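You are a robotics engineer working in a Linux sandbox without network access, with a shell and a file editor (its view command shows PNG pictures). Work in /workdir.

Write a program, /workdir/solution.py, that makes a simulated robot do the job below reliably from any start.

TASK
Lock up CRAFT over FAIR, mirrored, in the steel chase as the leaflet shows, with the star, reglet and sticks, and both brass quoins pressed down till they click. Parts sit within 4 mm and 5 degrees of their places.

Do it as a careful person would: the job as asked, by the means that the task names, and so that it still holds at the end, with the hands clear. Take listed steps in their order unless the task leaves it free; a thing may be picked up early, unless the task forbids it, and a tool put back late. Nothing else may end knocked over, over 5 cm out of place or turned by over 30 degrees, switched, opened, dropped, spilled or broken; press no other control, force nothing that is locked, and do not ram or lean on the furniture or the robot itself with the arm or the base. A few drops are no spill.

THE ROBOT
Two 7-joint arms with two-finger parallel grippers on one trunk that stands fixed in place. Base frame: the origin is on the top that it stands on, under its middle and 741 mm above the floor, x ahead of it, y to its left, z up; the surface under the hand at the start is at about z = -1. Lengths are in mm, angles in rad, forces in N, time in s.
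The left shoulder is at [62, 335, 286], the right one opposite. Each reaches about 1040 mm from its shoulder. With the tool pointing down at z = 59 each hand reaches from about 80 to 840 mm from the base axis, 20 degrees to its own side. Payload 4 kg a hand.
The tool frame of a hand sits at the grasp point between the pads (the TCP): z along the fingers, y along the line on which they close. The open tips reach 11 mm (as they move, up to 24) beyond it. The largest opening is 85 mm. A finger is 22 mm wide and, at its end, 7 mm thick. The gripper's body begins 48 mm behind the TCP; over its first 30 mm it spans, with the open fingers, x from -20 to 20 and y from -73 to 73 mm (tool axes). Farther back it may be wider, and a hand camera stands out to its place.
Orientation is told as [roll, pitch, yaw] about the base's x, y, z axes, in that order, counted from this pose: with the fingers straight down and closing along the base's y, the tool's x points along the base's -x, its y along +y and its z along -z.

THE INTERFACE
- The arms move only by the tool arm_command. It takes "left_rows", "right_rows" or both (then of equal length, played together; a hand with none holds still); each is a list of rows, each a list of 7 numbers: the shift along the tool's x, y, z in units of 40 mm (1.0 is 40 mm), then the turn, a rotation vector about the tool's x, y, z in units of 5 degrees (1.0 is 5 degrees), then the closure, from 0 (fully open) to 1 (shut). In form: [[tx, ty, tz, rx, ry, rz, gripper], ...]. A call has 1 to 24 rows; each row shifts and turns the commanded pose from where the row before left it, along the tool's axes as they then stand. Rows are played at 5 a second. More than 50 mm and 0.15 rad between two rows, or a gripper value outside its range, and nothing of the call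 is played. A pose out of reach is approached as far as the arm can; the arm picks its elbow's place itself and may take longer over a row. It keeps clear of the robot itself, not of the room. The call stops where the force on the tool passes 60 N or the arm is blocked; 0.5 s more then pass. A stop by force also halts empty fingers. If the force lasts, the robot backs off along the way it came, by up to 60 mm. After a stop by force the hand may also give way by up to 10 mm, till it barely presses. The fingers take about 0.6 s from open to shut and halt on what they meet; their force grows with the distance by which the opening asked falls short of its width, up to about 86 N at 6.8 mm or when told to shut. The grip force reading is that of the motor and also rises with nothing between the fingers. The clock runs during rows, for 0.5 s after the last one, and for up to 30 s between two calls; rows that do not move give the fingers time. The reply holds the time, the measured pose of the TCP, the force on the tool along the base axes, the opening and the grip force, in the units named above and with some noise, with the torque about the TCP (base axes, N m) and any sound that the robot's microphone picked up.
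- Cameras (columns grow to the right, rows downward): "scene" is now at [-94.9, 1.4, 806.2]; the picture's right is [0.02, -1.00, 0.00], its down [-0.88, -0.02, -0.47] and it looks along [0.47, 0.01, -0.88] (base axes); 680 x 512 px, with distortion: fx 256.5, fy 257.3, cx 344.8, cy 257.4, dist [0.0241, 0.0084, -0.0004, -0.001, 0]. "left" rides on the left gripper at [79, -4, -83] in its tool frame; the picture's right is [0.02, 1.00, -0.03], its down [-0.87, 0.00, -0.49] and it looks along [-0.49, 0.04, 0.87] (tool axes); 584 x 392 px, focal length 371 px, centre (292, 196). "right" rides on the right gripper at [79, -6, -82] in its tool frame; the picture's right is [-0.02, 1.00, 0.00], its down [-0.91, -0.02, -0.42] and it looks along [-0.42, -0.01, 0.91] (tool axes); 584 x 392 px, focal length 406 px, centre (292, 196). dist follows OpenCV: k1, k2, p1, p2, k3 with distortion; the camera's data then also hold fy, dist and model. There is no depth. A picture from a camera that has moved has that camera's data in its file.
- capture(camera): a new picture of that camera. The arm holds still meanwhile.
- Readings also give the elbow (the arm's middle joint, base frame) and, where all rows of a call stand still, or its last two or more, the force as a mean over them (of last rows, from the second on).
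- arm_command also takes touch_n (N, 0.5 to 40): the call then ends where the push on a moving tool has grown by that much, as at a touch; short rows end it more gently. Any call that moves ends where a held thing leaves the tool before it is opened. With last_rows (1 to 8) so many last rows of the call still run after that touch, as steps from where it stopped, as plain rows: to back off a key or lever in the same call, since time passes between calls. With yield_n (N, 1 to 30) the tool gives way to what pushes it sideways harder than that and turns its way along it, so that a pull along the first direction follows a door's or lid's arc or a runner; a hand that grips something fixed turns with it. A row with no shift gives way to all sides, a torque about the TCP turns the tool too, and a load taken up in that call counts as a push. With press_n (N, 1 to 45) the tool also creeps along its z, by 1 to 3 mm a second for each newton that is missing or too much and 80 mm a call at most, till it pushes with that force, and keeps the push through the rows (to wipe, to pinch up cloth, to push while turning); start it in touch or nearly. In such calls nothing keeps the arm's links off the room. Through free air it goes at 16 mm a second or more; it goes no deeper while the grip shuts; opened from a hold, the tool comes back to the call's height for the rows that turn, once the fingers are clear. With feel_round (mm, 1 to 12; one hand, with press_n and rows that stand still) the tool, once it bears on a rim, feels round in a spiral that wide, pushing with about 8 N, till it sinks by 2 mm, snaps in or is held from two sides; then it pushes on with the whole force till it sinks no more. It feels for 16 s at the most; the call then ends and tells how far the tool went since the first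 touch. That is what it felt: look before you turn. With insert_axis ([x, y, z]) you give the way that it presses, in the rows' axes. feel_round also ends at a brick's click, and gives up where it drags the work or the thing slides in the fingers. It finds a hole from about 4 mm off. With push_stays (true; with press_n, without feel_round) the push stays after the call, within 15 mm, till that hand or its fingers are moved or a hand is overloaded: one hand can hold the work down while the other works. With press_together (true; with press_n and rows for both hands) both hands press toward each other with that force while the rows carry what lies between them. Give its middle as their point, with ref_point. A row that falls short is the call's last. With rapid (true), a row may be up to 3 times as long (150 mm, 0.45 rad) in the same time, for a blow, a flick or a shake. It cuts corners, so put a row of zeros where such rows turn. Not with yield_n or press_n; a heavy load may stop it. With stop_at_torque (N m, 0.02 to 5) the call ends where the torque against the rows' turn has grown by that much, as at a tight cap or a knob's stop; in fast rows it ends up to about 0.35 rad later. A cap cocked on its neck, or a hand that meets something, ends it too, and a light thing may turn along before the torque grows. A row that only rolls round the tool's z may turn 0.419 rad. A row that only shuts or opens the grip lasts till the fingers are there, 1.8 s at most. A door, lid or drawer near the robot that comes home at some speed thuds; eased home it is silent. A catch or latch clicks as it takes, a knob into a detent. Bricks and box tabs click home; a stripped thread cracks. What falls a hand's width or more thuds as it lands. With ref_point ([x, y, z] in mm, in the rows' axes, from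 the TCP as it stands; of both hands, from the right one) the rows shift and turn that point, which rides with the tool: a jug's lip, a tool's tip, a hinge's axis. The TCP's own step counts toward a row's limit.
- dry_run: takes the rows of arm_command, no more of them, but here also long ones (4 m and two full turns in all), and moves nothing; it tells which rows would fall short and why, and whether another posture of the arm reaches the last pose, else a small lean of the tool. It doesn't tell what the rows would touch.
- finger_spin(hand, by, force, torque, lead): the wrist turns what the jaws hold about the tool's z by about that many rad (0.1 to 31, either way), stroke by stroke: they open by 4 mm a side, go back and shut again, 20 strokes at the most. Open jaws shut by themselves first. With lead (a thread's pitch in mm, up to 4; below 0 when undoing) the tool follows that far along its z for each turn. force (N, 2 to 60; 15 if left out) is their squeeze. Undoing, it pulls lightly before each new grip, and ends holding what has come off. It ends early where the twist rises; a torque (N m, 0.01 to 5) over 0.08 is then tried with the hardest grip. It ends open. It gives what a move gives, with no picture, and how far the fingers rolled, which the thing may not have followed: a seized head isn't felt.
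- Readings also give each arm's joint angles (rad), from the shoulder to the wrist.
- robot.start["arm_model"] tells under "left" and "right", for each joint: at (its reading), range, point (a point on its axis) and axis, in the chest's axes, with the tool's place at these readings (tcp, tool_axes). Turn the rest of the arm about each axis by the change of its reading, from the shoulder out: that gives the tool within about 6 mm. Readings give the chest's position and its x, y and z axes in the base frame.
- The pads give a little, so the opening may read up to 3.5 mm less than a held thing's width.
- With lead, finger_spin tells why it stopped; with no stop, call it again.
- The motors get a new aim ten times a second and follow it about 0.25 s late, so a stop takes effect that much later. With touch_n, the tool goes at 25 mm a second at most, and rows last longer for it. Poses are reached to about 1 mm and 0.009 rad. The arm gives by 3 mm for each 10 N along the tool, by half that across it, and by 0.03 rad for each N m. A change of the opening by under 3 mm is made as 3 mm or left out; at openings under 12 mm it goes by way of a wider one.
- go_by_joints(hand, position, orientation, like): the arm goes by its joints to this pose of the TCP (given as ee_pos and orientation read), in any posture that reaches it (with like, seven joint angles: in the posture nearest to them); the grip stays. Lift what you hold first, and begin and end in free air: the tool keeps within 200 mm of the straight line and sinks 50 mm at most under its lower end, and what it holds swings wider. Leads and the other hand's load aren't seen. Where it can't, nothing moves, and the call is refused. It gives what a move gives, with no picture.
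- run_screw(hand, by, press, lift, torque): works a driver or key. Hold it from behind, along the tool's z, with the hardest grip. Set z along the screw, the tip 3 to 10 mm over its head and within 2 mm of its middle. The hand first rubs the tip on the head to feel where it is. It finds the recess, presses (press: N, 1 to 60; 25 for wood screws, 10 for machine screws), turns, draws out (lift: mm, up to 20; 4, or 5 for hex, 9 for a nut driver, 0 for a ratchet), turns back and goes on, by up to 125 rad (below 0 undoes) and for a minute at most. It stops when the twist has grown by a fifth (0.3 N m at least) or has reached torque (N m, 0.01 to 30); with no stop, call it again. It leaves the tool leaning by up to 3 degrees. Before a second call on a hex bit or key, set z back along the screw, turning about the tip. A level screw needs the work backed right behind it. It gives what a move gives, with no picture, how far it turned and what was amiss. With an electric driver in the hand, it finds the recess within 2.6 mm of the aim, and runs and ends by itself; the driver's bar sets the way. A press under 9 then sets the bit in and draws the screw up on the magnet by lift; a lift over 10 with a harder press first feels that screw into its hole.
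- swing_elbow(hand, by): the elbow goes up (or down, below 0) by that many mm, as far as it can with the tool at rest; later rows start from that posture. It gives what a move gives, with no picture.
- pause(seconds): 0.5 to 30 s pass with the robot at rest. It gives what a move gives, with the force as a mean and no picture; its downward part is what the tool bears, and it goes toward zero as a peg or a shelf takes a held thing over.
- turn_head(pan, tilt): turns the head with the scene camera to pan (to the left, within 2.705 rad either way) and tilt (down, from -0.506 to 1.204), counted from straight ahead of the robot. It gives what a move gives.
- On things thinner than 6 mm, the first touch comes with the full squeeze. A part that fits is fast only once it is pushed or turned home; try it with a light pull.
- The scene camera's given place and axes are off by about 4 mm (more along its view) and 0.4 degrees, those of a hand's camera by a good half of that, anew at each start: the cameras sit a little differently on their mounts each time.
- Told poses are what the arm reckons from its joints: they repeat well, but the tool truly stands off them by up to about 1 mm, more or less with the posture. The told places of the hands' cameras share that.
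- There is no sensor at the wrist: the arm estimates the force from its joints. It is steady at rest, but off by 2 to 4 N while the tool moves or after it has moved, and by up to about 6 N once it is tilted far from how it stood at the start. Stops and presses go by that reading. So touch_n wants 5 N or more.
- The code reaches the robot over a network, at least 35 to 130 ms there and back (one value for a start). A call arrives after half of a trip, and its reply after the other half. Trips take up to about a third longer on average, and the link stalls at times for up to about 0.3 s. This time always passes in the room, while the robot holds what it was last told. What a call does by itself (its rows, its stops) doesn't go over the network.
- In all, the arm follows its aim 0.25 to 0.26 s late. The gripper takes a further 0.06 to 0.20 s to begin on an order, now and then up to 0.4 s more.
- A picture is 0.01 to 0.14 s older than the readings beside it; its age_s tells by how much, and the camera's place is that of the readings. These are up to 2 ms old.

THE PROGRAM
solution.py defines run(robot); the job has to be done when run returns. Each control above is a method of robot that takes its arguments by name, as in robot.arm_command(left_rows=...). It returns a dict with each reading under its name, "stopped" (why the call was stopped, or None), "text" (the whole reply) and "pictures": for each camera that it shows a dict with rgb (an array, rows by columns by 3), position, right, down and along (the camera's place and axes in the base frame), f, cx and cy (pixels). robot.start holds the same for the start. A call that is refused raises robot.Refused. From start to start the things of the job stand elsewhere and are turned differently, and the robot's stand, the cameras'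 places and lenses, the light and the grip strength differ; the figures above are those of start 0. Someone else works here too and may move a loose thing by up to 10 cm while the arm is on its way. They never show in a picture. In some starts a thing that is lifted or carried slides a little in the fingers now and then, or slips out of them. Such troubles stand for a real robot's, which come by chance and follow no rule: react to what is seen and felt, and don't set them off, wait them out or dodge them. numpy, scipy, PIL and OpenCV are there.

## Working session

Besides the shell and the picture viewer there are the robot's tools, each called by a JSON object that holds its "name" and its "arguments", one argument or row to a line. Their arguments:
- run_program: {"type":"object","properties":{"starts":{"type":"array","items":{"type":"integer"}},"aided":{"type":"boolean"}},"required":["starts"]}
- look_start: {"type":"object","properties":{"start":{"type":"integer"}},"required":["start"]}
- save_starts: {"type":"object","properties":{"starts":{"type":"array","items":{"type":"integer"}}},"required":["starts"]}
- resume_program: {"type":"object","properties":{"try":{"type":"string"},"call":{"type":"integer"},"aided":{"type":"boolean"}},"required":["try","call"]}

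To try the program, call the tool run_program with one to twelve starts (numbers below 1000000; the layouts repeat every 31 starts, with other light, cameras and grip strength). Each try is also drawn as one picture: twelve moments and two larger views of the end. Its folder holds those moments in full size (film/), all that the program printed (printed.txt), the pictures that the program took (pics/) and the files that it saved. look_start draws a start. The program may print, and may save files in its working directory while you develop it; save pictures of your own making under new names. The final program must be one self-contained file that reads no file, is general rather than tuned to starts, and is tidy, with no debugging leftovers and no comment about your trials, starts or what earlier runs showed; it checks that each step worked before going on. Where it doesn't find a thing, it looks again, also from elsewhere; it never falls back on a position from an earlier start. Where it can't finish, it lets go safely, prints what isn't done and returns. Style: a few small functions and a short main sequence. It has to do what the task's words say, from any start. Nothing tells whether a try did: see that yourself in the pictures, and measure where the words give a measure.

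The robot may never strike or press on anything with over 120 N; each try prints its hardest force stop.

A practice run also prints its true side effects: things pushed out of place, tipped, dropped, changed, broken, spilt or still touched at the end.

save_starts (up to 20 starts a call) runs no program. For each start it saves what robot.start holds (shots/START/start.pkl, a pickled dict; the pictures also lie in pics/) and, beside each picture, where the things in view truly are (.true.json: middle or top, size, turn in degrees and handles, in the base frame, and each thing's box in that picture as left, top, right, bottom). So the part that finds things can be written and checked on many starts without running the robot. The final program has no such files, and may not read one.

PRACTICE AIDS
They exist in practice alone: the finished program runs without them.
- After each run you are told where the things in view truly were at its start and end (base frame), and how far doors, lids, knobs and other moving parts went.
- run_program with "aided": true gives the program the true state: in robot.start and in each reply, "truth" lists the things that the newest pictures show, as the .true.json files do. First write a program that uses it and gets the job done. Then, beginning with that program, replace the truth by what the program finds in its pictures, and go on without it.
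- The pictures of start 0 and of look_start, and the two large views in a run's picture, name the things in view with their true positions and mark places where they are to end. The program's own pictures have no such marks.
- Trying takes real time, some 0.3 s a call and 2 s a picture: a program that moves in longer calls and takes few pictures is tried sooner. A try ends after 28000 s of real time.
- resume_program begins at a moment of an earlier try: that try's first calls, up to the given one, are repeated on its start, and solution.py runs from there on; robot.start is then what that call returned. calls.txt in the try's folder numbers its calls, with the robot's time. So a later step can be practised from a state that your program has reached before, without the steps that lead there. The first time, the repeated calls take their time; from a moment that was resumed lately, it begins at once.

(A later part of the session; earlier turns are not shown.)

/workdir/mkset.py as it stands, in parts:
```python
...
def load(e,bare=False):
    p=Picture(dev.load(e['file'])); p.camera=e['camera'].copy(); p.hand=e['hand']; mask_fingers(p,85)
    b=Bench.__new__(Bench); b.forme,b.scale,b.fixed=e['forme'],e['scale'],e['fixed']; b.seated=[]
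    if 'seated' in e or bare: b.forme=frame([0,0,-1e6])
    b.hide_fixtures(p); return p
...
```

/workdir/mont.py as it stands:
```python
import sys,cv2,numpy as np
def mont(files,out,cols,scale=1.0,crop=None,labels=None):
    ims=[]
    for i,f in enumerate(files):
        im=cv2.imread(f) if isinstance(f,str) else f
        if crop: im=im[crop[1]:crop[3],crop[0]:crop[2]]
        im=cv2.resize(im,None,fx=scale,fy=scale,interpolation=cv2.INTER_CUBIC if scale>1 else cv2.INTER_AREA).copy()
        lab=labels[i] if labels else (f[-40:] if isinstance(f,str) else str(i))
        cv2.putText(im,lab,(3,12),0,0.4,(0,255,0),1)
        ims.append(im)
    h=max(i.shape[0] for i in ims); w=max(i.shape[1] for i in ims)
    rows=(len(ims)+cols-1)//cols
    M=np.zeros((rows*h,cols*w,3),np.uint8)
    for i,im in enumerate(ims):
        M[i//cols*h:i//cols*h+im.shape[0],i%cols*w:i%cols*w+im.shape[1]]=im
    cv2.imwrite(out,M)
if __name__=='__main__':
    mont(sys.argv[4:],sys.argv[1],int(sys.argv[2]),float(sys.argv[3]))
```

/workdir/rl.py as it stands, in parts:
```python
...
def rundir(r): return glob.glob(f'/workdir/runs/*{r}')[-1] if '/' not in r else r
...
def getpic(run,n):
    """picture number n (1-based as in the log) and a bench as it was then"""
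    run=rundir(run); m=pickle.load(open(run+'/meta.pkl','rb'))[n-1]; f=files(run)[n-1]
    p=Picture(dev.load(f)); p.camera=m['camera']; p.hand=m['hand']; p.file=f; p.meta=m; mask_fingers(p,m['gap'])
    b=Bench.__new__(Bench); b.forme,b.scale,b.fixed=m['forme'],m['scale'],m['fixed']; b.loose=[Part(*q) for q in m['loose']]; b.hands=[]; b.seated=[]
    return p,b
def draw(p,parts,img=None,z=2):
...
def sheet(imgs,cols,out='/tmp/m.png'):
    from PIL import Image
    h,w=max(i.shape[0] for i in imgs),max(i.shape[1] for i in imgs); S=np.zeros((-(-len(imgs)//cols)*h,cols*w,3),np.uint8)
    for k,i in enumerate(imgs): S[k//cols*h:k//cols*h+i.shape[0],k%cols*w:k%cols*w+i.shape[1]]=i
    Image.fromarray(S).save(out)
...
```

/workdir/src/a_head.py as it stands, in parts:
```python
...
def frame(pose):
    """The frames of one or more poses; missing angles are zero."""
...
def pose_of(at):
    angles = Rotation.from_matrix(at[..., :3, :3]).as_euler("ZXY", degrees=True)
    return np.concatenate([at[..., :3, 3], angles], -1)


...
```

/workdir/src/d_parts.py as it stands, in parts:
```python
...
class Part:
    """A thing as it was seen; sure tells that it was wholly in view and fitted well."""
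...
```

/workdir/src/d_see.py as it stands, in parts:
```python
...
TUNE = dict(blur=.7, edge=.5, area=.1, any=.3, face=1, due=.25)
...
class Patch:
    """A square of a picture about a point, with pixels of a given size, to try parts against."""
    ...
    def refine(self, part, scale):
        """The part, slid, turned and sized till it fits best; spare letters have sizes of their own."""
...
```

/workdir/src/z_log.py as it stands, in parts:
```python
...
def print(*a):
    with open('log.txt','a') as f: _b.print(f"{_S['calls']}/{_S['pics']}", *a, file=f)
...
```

View /tmp/m.png

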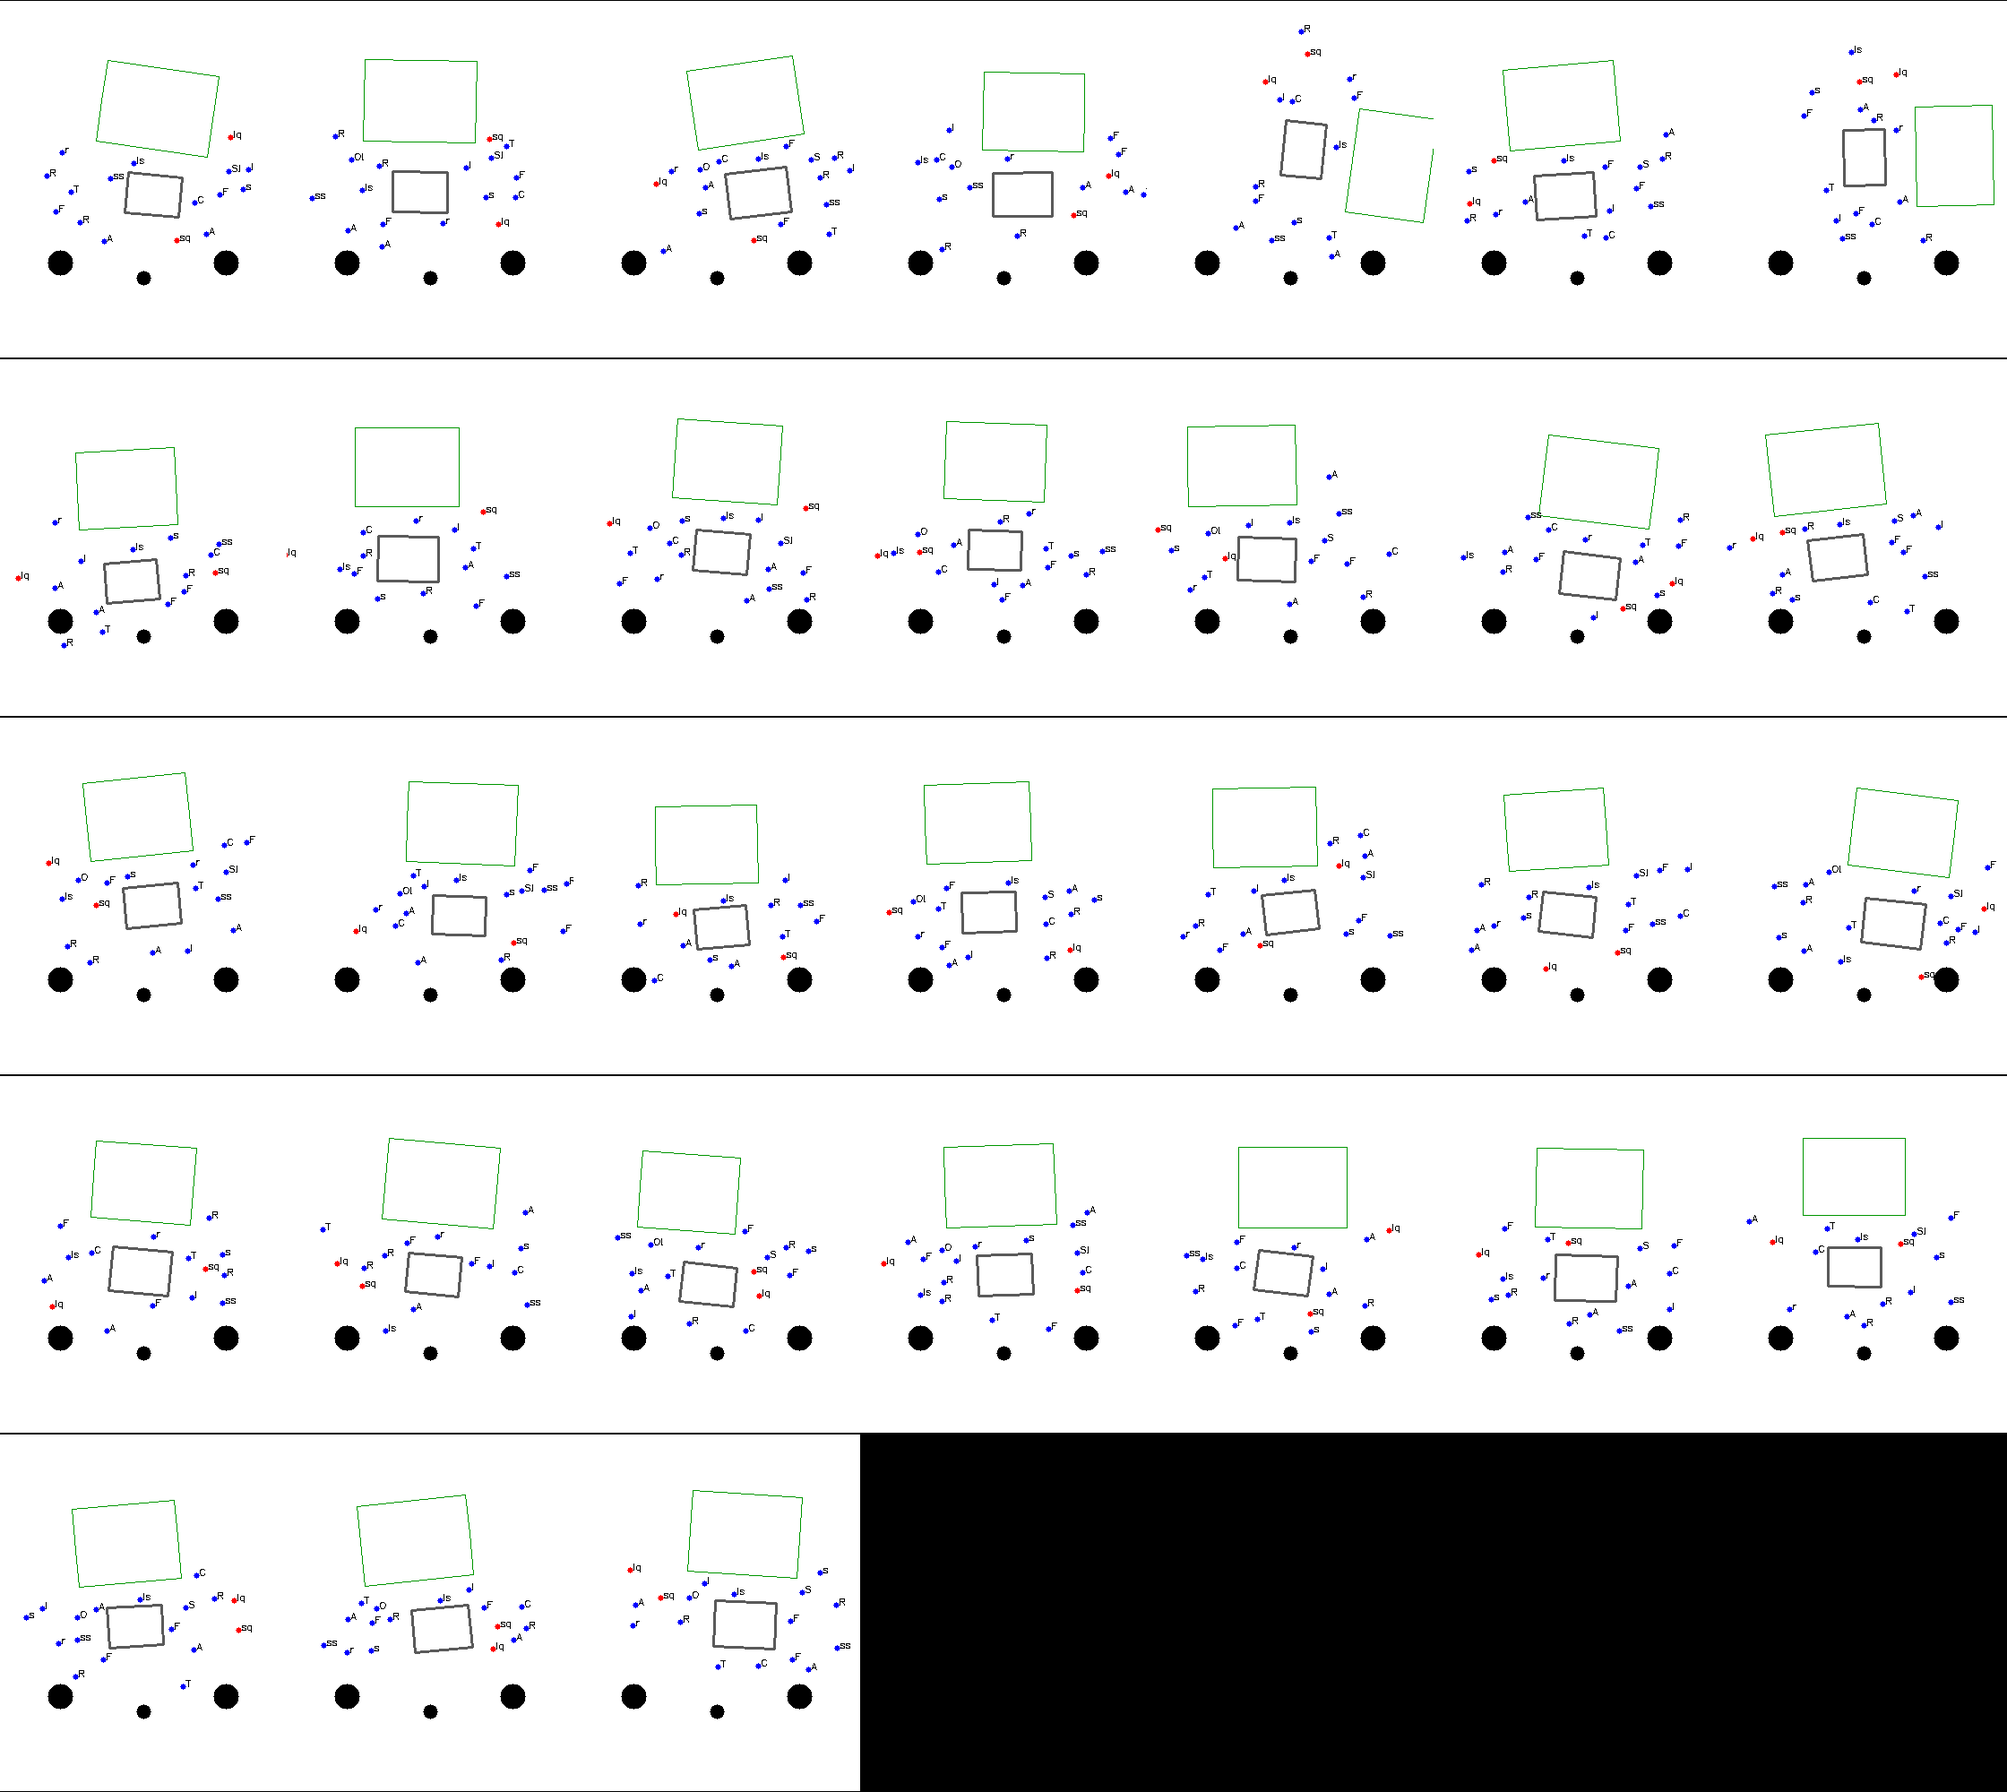

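```bash
cd /workdir && for r in runs/010* runs/011*; do echo $r; grep -E "held|TROUBLE|left the|heard" $r/log.txt | sed 's/  */ /g' | cut -c1-90 | tr '\n' ';' | cut -c1-1900; echo; done
```

```text
runs/010_start5
 held [ 0.66 -0.66 -1.5 ] 1.0 104; held [ 0.66 -0.66 1. ] 1.045 83; held [ 1.47 -0.13 -0.5 ] 1.014 104; held [-0.85 1.13 1. ] 0.973 86; held [ 0.66 0.66 -1.5 ] 1.027 121; held [-2.99 0.94 0. ] 1.0 118; held [-0.08 -0.6 0.5 ] 0.927 159;TROUBLE the R does not come to lie handily;TROUBLE the R does not come to lie handily;TROUBLE the R does not come to lie handily; held [ 0.74 -0.06 -0. ] 1.027 73; held [0.83 6.07 0.5 ] 1.045 77; held [ 0.6 1.25 -0.5 ] 1.032 97;TROUBLE no short stick is found; held [ 0.72 0.06 -0.5 ] 1.0 58; held [-11.29 0.79 -0.5 ] 1.0 97; held [-0.73 -0.06 -1. ] 1.0 60;TROUBLE the long quoin cannot be reached;TROUBLE the long quoin cannot be reached;TROUBLE the long quoin cannot be reached;

runs/011_start33
101/20 TROUBLE no T is found;134/27 held [-0.74 0.58 -0.5 ] 0.969 133;159/31 held [ 2.15 -0.08 0. ] 1.044 24;181/35 held [ 1.4 -0.66 1. ] 1.044 55;206/39 held [-0.74 0.59 1. ] 1.057 22;218/41 TROUBLE no C is found;286/56 TROUBLE no C is found;333/68 TROUBLE no C is found;347/71 held [ 0.04 0.6 -0.5 ] 1.0 134;374/75 held [-0.72 0.03 0.5 ] 0.943 149;426/87 TROUBLE no R is found;460/95 TROUBLE no R is found;530/111 TROUBLE no R is found;544/114 held [ 2.55 5.43 -0. ] 1.044 34;557/116 TROUBLE no A is found;590/122 held [-4.18 -3.13 1. ] 0.982 29;602/124 TROUBLE no F is found;671/139 TROUBLE no F is found;678/141 TROUBLE no F is found;692/144 held [-0.71 -0.01 1.5 ] 1.0 21;715/146 TROUBLE the fingers met something at the long stick;730/149 held [-5.65 1.07 -0. ] 1.0 12;731/149 TROUBLE the long stick does not go down;752/152 held [5.68 1.34 0. ]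 1.0 14;753/152 TROUBLE the long stick does not go down;791/157 held [ 0.68 0.61 -1. ] 1.0 56;792/157 TROUBLE the short quoin does not go down;813/160 held [ 0.68 0.61 -1. ] 1.0 58;814/160 TROUBLE the short quoin does not go down;835/163 held [-0.03 0.6 -0.5 ] 1.0 55;836/163 TROUBLE the short quoin does not go down;885/167 TROUBLE no long quoin is found;906/171 held [ 0.72 -0.03 -0.5 ] 1.0 103;912/171 ! ['heard: snap'];

runs/011_start36
85/18 held [0.74 0.05 0.5 ] 1.0 108;107/22 held [-0. -0. -0.] 1.018 104;129/26 held [-0. -0. -1.] 1.014 110;153/30 held [-0.72 0.03 0.5 ] 0.954 38;179/34 held [-0.74 -0.05 -0.5 ] 1.032 97;205/38 held [-2.15 0.08 0. ] 1.0 132;235/42 held [-2.3 0.46 -0.5 ] 0.941 158;267/46 TROUBLE no R is found;274/48 TROUBLE no R is found;291/52 held [-0.02 -0.6 -1.5 ] 0.968 43;313/56 held [-1.42 0.65 -2. ] 0.941 40;335/60 held [ 2.15 -0.68 0. ] 1.014 78;357/64 held [-2.17 -0.51 0.5 ] 0.973 81;383/68 held [ 0.11 -1.2 -2. ] 1.0 39;412/72 held [ 1.41 0.69 -0. ] 1.0 133;462/77 ! ['stopped in row 4 (left hand): the held thing left the tool; the commanded pose ;462/77 TROUBLE the short quoin has left the fingers;485/83 held [-0.86 1.16 -5. ] 1.0 46;486/83 TROUBLE the short quoin does not go down;519/91 TROUBLE no short quoin is found;535/93 ! ['stopped in row 11 (left hand): the held thing left the tool; the commanded pose;535/93 TROUBLE the long quoin has left the fingers;594/102 held [-0.72 0.03 0.5 ] 1.0 110;595/102 TROUBLE the long quoin does not go down;616/104 ! ['stopped in row 3 (right hand): the held thing left the tool; the commanded pos;616/104 TROUBLE the long quoin has left the fingers;

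runs/011_start38
185/34 held [-1.46 -0.61 -1. ] 1.0 103;211/38 held [-0.7 0.05 0.5 ] 1.015 66;237/42 held [-1.48 -0.02 1. ] 1.015 74;263/46 held [ 0. 0. -0.] 1.036 94;285/50 held [ 0.71 -0.05 -0.5 ] 1.02 70;307/54 held [-0.75 -0.55 0.5 ] 1.0 107;334/58 held [-0.71 0.05 -1. ] 0.949 129;354/60 TROUBLE no R is found;362/61 TROUBLE the R cannot be reached;367/62 TROUBLE no R is found;382/65 held [15.7 -0.53 -0.5 ] 1.005 34;404/69 held [-1.49 -0.01 -1. ] 1.036 67;420/71 TROUBLE no F is found;427/73 TROUBLE no F is found;434/75 TROUBLE no F is found;448/78 held [-5.08 -0.85 0.5 ] 1.0 38;477/82 held [-0.05 -0.6 0.5 ] 1.0 88;500/84 TROUBLE no short quoin is found;543/90 held [ 0.05 0.6 -0.5 ] 1.0 49;550/90 ! ['heard: snap'];607/95 TROUBLE no long quoin is found;672/108 TROUBLE no long quoin is found;759/126 TROUBLE no long quoin is found;

runs/011_start41
166/34 held [0.73 0.01 1. ] 0.985 115;204/40 held [0.73 0.01 1. ] 0.985 109;226/44 held [-0. -0. -0.] 1.0 99;248/48 held [0.73 0.01 1. ] 0.969 56;270/52 held [-0.73 -0.01 2.5 ] 1.0 117;292/56 held [2.19 0.63 0.5 ] 1.0 121;319/60 held [ 0. -0. 0.] 0.969 149;345/64 held [ 0.07 0.6 -0.5 ] 1.02 73;357/66 TROUBLE no I is found;364/68 TROUBLE no I is found;385/72 held [0. 0. 0.5] 0.969 45;407/76 held [2.19 0.63 0. ] 1.0 90;429/80 held [ 0.74 -0.59 0. ] 1.0 104;451/84 held [-0.03 1.2 0.5 ] 1.0 38;483/88 held [-0.67 0.64 -0.5 ] 1.0 95;499/89 TROUBLE the short quoin cannot be reached;499/89 TROUBLE the short quoin cannot be reached;499/89 TROUBLE the short quoin cannot be reached;546/95 held [-0.01 0.6 0.5 ] 1.0 86;553/95 ! ['heard: snap'];
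```

```bash
cd /workdir && cat > t16.py <<'E'
from rl import *
TUNE.update(face=2,due=.2)
imgs=[]
for run in sys.argv[1:]:
    run=rundir(run); M=pickle.load(open(run+'/meta.pkl','rb')); out=[]
    for n,m in enumerate(M,1):
        if not m['grip'] or m['gap']<5: continue
        p,b=getpic(run,n); kind,hold=m['grip']; held=Part(kind,pose_of(p.hand@np.linalg.inv(hold)),b.scale)
        a=Patch(p,held.pose[:3],.6).refine(held,b.scale); d=pose_of(np.linalg.inv(frame(held.pose))@frame(a.pose))
        out.append(f"{n} {kind} {d[0]:.1f},{d[1]:.1f},{d[3]:.1f} {a.scale/b.scale:.2f} {a.score:.0f}")
        if held.pose[2]>40 and run==rundir(sys.argv[1]): imgs.append(draw(p,[a],z=.75))
    print(run,' | '.join(out))
sheet(imgs[:16],4)
E
python3 t16.py 36 41 38 33
```

```text
/workdir/runs/011_start36 17 T 0.0,-0.0,-0.0 0.99 253 | 18 T -0.0,0.0,-0.0 1.00 240 | 21 F -0.7,-0.0,0.0 0.99 242 | 22 F -0.0,-0.0,0.5 1.03 251 | 25 A -0.7,-0.6,-0.0 0.99 239 | 26 A 0.0,0.0,-0.0 1.00 273 | 29 R 0.7,-0.0,0.0 1.00 167 | 30 R 0.0,0.0,0.0 0.97 95 | 33 C -1.5,0.5,0.5 1.00 290 | 34 C -0.7,-0.0,0.0 1.03 252 | 37 reglet -2.2,-0.5,-0.0 1.00 150 | 38 reglet -2.2,0.1,0.0 1.00 159 | 41 star -1.5,-0.1,0.5 0.99 322 | 42 star -2.3,0.5,-0.0 0.95 302 | 45 R 3.1,0.1,1.0 1.00 283 | 51 R -0.0,-0.0,-1.5 0.99 342 | 52 R -0.7,0.0,-1.0 0.95 54 | 55 I 0.0,0.0,-1.0 0.97 185 | 56 I 0.7,-1.2,-1.0 1.05 55 | 59 A 1.4,-0.1,-1.0 1.00 250 | 60 A 2.2,-0.7,-1.0 1.00 89 | 63 F -0.7,0.0,-0.5 0.99 202 | 64 F -2.2,-0.5,-1.0 0.98 106 | 67 short stick 0.1,-0.6,-0.5 1.00 116 | 68 short stick 0.2,-10.2,-7.5 1.00 44 | 71 long stick 5.8,-0.2,-0.0 1.00 234 | 72 long stick 1.4,0.7,-0.0 1.00 202 | 75 short quoin 0.6,0.0,0.0 1.00 116 | 77 short quoin -0.1,0.6,-1.5 1.00 80 | 78 short quoin 14.3,6.0,-0.5 1.00 30 | 82 short quoin -0.9,1.8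,-4.0 1.00 66 | 83 short quoin -1.4,-0.7,-0.0 1.00 73 | 84 short quoin -0.9,1.8,-5.0 1.00 72 | 93 long quoin 0.6,0.0,0.0 1.00 24 | 94 long quoin -21.5,-2.4,0.2 1.00 -2 | 98 long quoin 0.1,0.0,-0.0 1.00 75 | 99 long quoin 0.7,-1.8,-0.0 1.00 64 | 101 long quoin -0.7,0.0,0.5 1.00 115 | 102 long quoin -0.7,0.0,0.5 1.00 122 | 104 long quoin -0.7,0.0,0.5 1.00 111 | 105 long quoin 19.4,24.7,-7.5 1.00 28
/workdir/runs/011_start41 33 T 0.7,0.0,0.0 0.98 189 | 34 T 0.7,0.6,0.5 1.00 161 | 37 F -0.0,0.0,0.5 0.98 164 | 39 F 0.7,0.0,0.5 0.98 188 | 40 F 0.0,0.0,0.0 0.98 137 | 43 A 0.0,0.0,0.0 0.98 258 | 44 A -0.0,-0.0,-0.5 1.00 148 | 47 R 0.7,0.6,0.5 0.98 208 | 48 R 0.7,0.0,0.5 0.98 141 | 51 C -0.7,-0.0,1.5 1.00 221 | 52 C -0.7,-0.0,1.5 1.00 199 | 55 reglet 1.4,0.6,0.5 1.00 136 | 56 reglet 2.2,0.6,0.5 1.00 140 | 59 star -0.0,-0.0,0.5 0.98 260 | 60 star 0.0,-0.0,0.0 1.00 216 | 63 R -0.7,0.0,-0.0 0.98 260 | 64 R -0.7,0.6,0.0 1.02 229 | 71 I -0.7,-0.0,-0.0 0.98 161 | 72 I -0.0,0.6,4.0 1.00 72 | 75 A 2.2,0.0,1.0 0.98 252 | 76 A 1.5,0.0,1.0 1.00 145 | 79 F 0.7,0.0,2.0 1.00 213 | 80 F 0.7,-0.6,0.5 0.98 134 | 83 short stick 0.0,0.0,0.5 1.00 63 | 84 short stick -0.0,1.2,0.5 1.00 62 | 87 long stick -3.0,0.2,-0.5 1.00 178 | 88 long stick -1.4,0.7,-0.5 1.00 164 | 91 long quoin -1.1,0.0,-0.0 1.00 77 | 92 long quoin -1.9,0.6,-0.4 1.00 64 | 94 long quoin -0.0,0.6,1.0 1.00 107 | 95 long quoin -0.0,0.6,0.5 1.00 111
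/workdir/runs/011_start38 33 T -1.5,0.6,-0.0 0.98 203 | 34 T -1.5,-0.0,0.0 1.00 173 | 37 F -0.0,-0.0,0.5 1.00 225 | 38 F -0.7,0.1,1.0 1.00 74 | 41 A -0.7,-0.0,0.0 0.98 262 | 42 A -1.5,-0.0,-1.0 1.00 107 | 45 R -0.0,-0.0,0.5 1.00 274 | 46 R -0.0,0.0,-0.0 1.03 254 | 49 C 0.0,0.0,0.0 1.00 240 | 50 C 0.8,0.5,-0.0 1.02 212 | 53 reglet -0.7,0.1,0.0 1.00 114 | 54 reglet 0.0,0.0,0.0 1.00 125 | 57 star 0.7,0.5,-0.5 0.98 268 | 58 star -0.7,0.1,-0.0 0.95 234 | 64 I 0.0,-0.0,-1.0 0.96 153 | 65 I -0.8,0.6,-0.0 0.95 41 | 68 A -1.5,-0.6,-0.5 0.98 252 | 69 A -1.4,-1.2,-1.0 1.00 109 | 77 short stick -0.0,-0.6,0.5 1.00 100 | 78 short stick -5.1,-0.8,0.5 1.00 85 | 81 long stick 0.7,-0.6,0.5 1.00 190 | 82 long stick -0.0,-0.6,0.5 1.00 123 | 87 short quoin 0.4,0.0,-0.0 1.00 79 | 89 short quoin -0.0,0.0,1.0 1.00 70 | 90 short quoin 0.7,-0.0,1.0 1.00 69 | 93 long quoin -4.0,0.0,0.0 1.00 108 | 94 long quoin -0.2,0.6,-1.4 1.00 75
/workdir/runs/011_start33 19 T 1.5,-0.0,4.0 1.00 184 | 26 T -0.7,-0.0,-0.0 0.99 254 | 27 T -0.7,0.6,-1.0 0.98 110 | 30 F 1.5,0.5,0.0 1.00 256 | 31 F -2.2,0.1,-1.5 1.00 145 | 34 A 0.8,0.6,-0.0 1.00 322 | 35 A 1.4,-0.7,-0.0 1.04 254 | 38 R -0.7,-0.0,-0.0 1.00 260 | 39 R -3.6,-0.1,2.5 0.96 226 | 70 reglet 1.5,0.5,-0.0 1.00 131 | 71 reglet -1.4,0.1,0.0 1.00 162 | 74 star 0.7,-0.0,-0.0 0.99 347 | 75 star -0.7,0.0,-0.0 0.96 287 | 113 I 0.7,-0.6,2.0 0.96 198 | 114 I 2.2,-1.7,0.5 1.01 110 | 119 A -0.0,-0.0,0.0 0.99 303 | 121 A -2.1,-0.6,0.0 1.00 161 | 122 A -1.2,-4.2,1.0 1.08 214 | 143 short stick -0.0,0.0,0.5 1.00 106 | 144 short stick -0.7,-0.0,1.5 1.00 96 | 148 long stick -5.6,0.5,-0.0 1.00 190 | 149 long stick -5.6,1.1,-0.0 1.00 159 | 151 long stick -5.6,0.5,-0.0 1.00 181 | 152 long stick 5.7,1.3,0.0 1.00 162 | 154 short quoin 0.7,0.0,-0.0 1.00 129 | 156 short quoin 0.7,-0.6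,0.5 1.00 58 | 157 short quoin 0.7,0.6,-1.0 1.00 84 | 159 short quoin 0.7,-0.6,0.5 1.00 65 | 160 short quoin 0.7,0.6,-1.0 1.00 85 | 162 short quoin -0.0,0.6,-1.0 1.00 62 | 163 short quoin -0.0,0.6,-0.5 1.00 82 | 165 long quoin 1.0,-0.0,0.0 1.00 136 | 166 long quoin 0.1,0.6,-0.4 1.00 105 | 170 long quoin 0.0,0.6,-0.5 1.00 149 | 171 long quoin 0.7,-0.0,0.0 1.00 149
```

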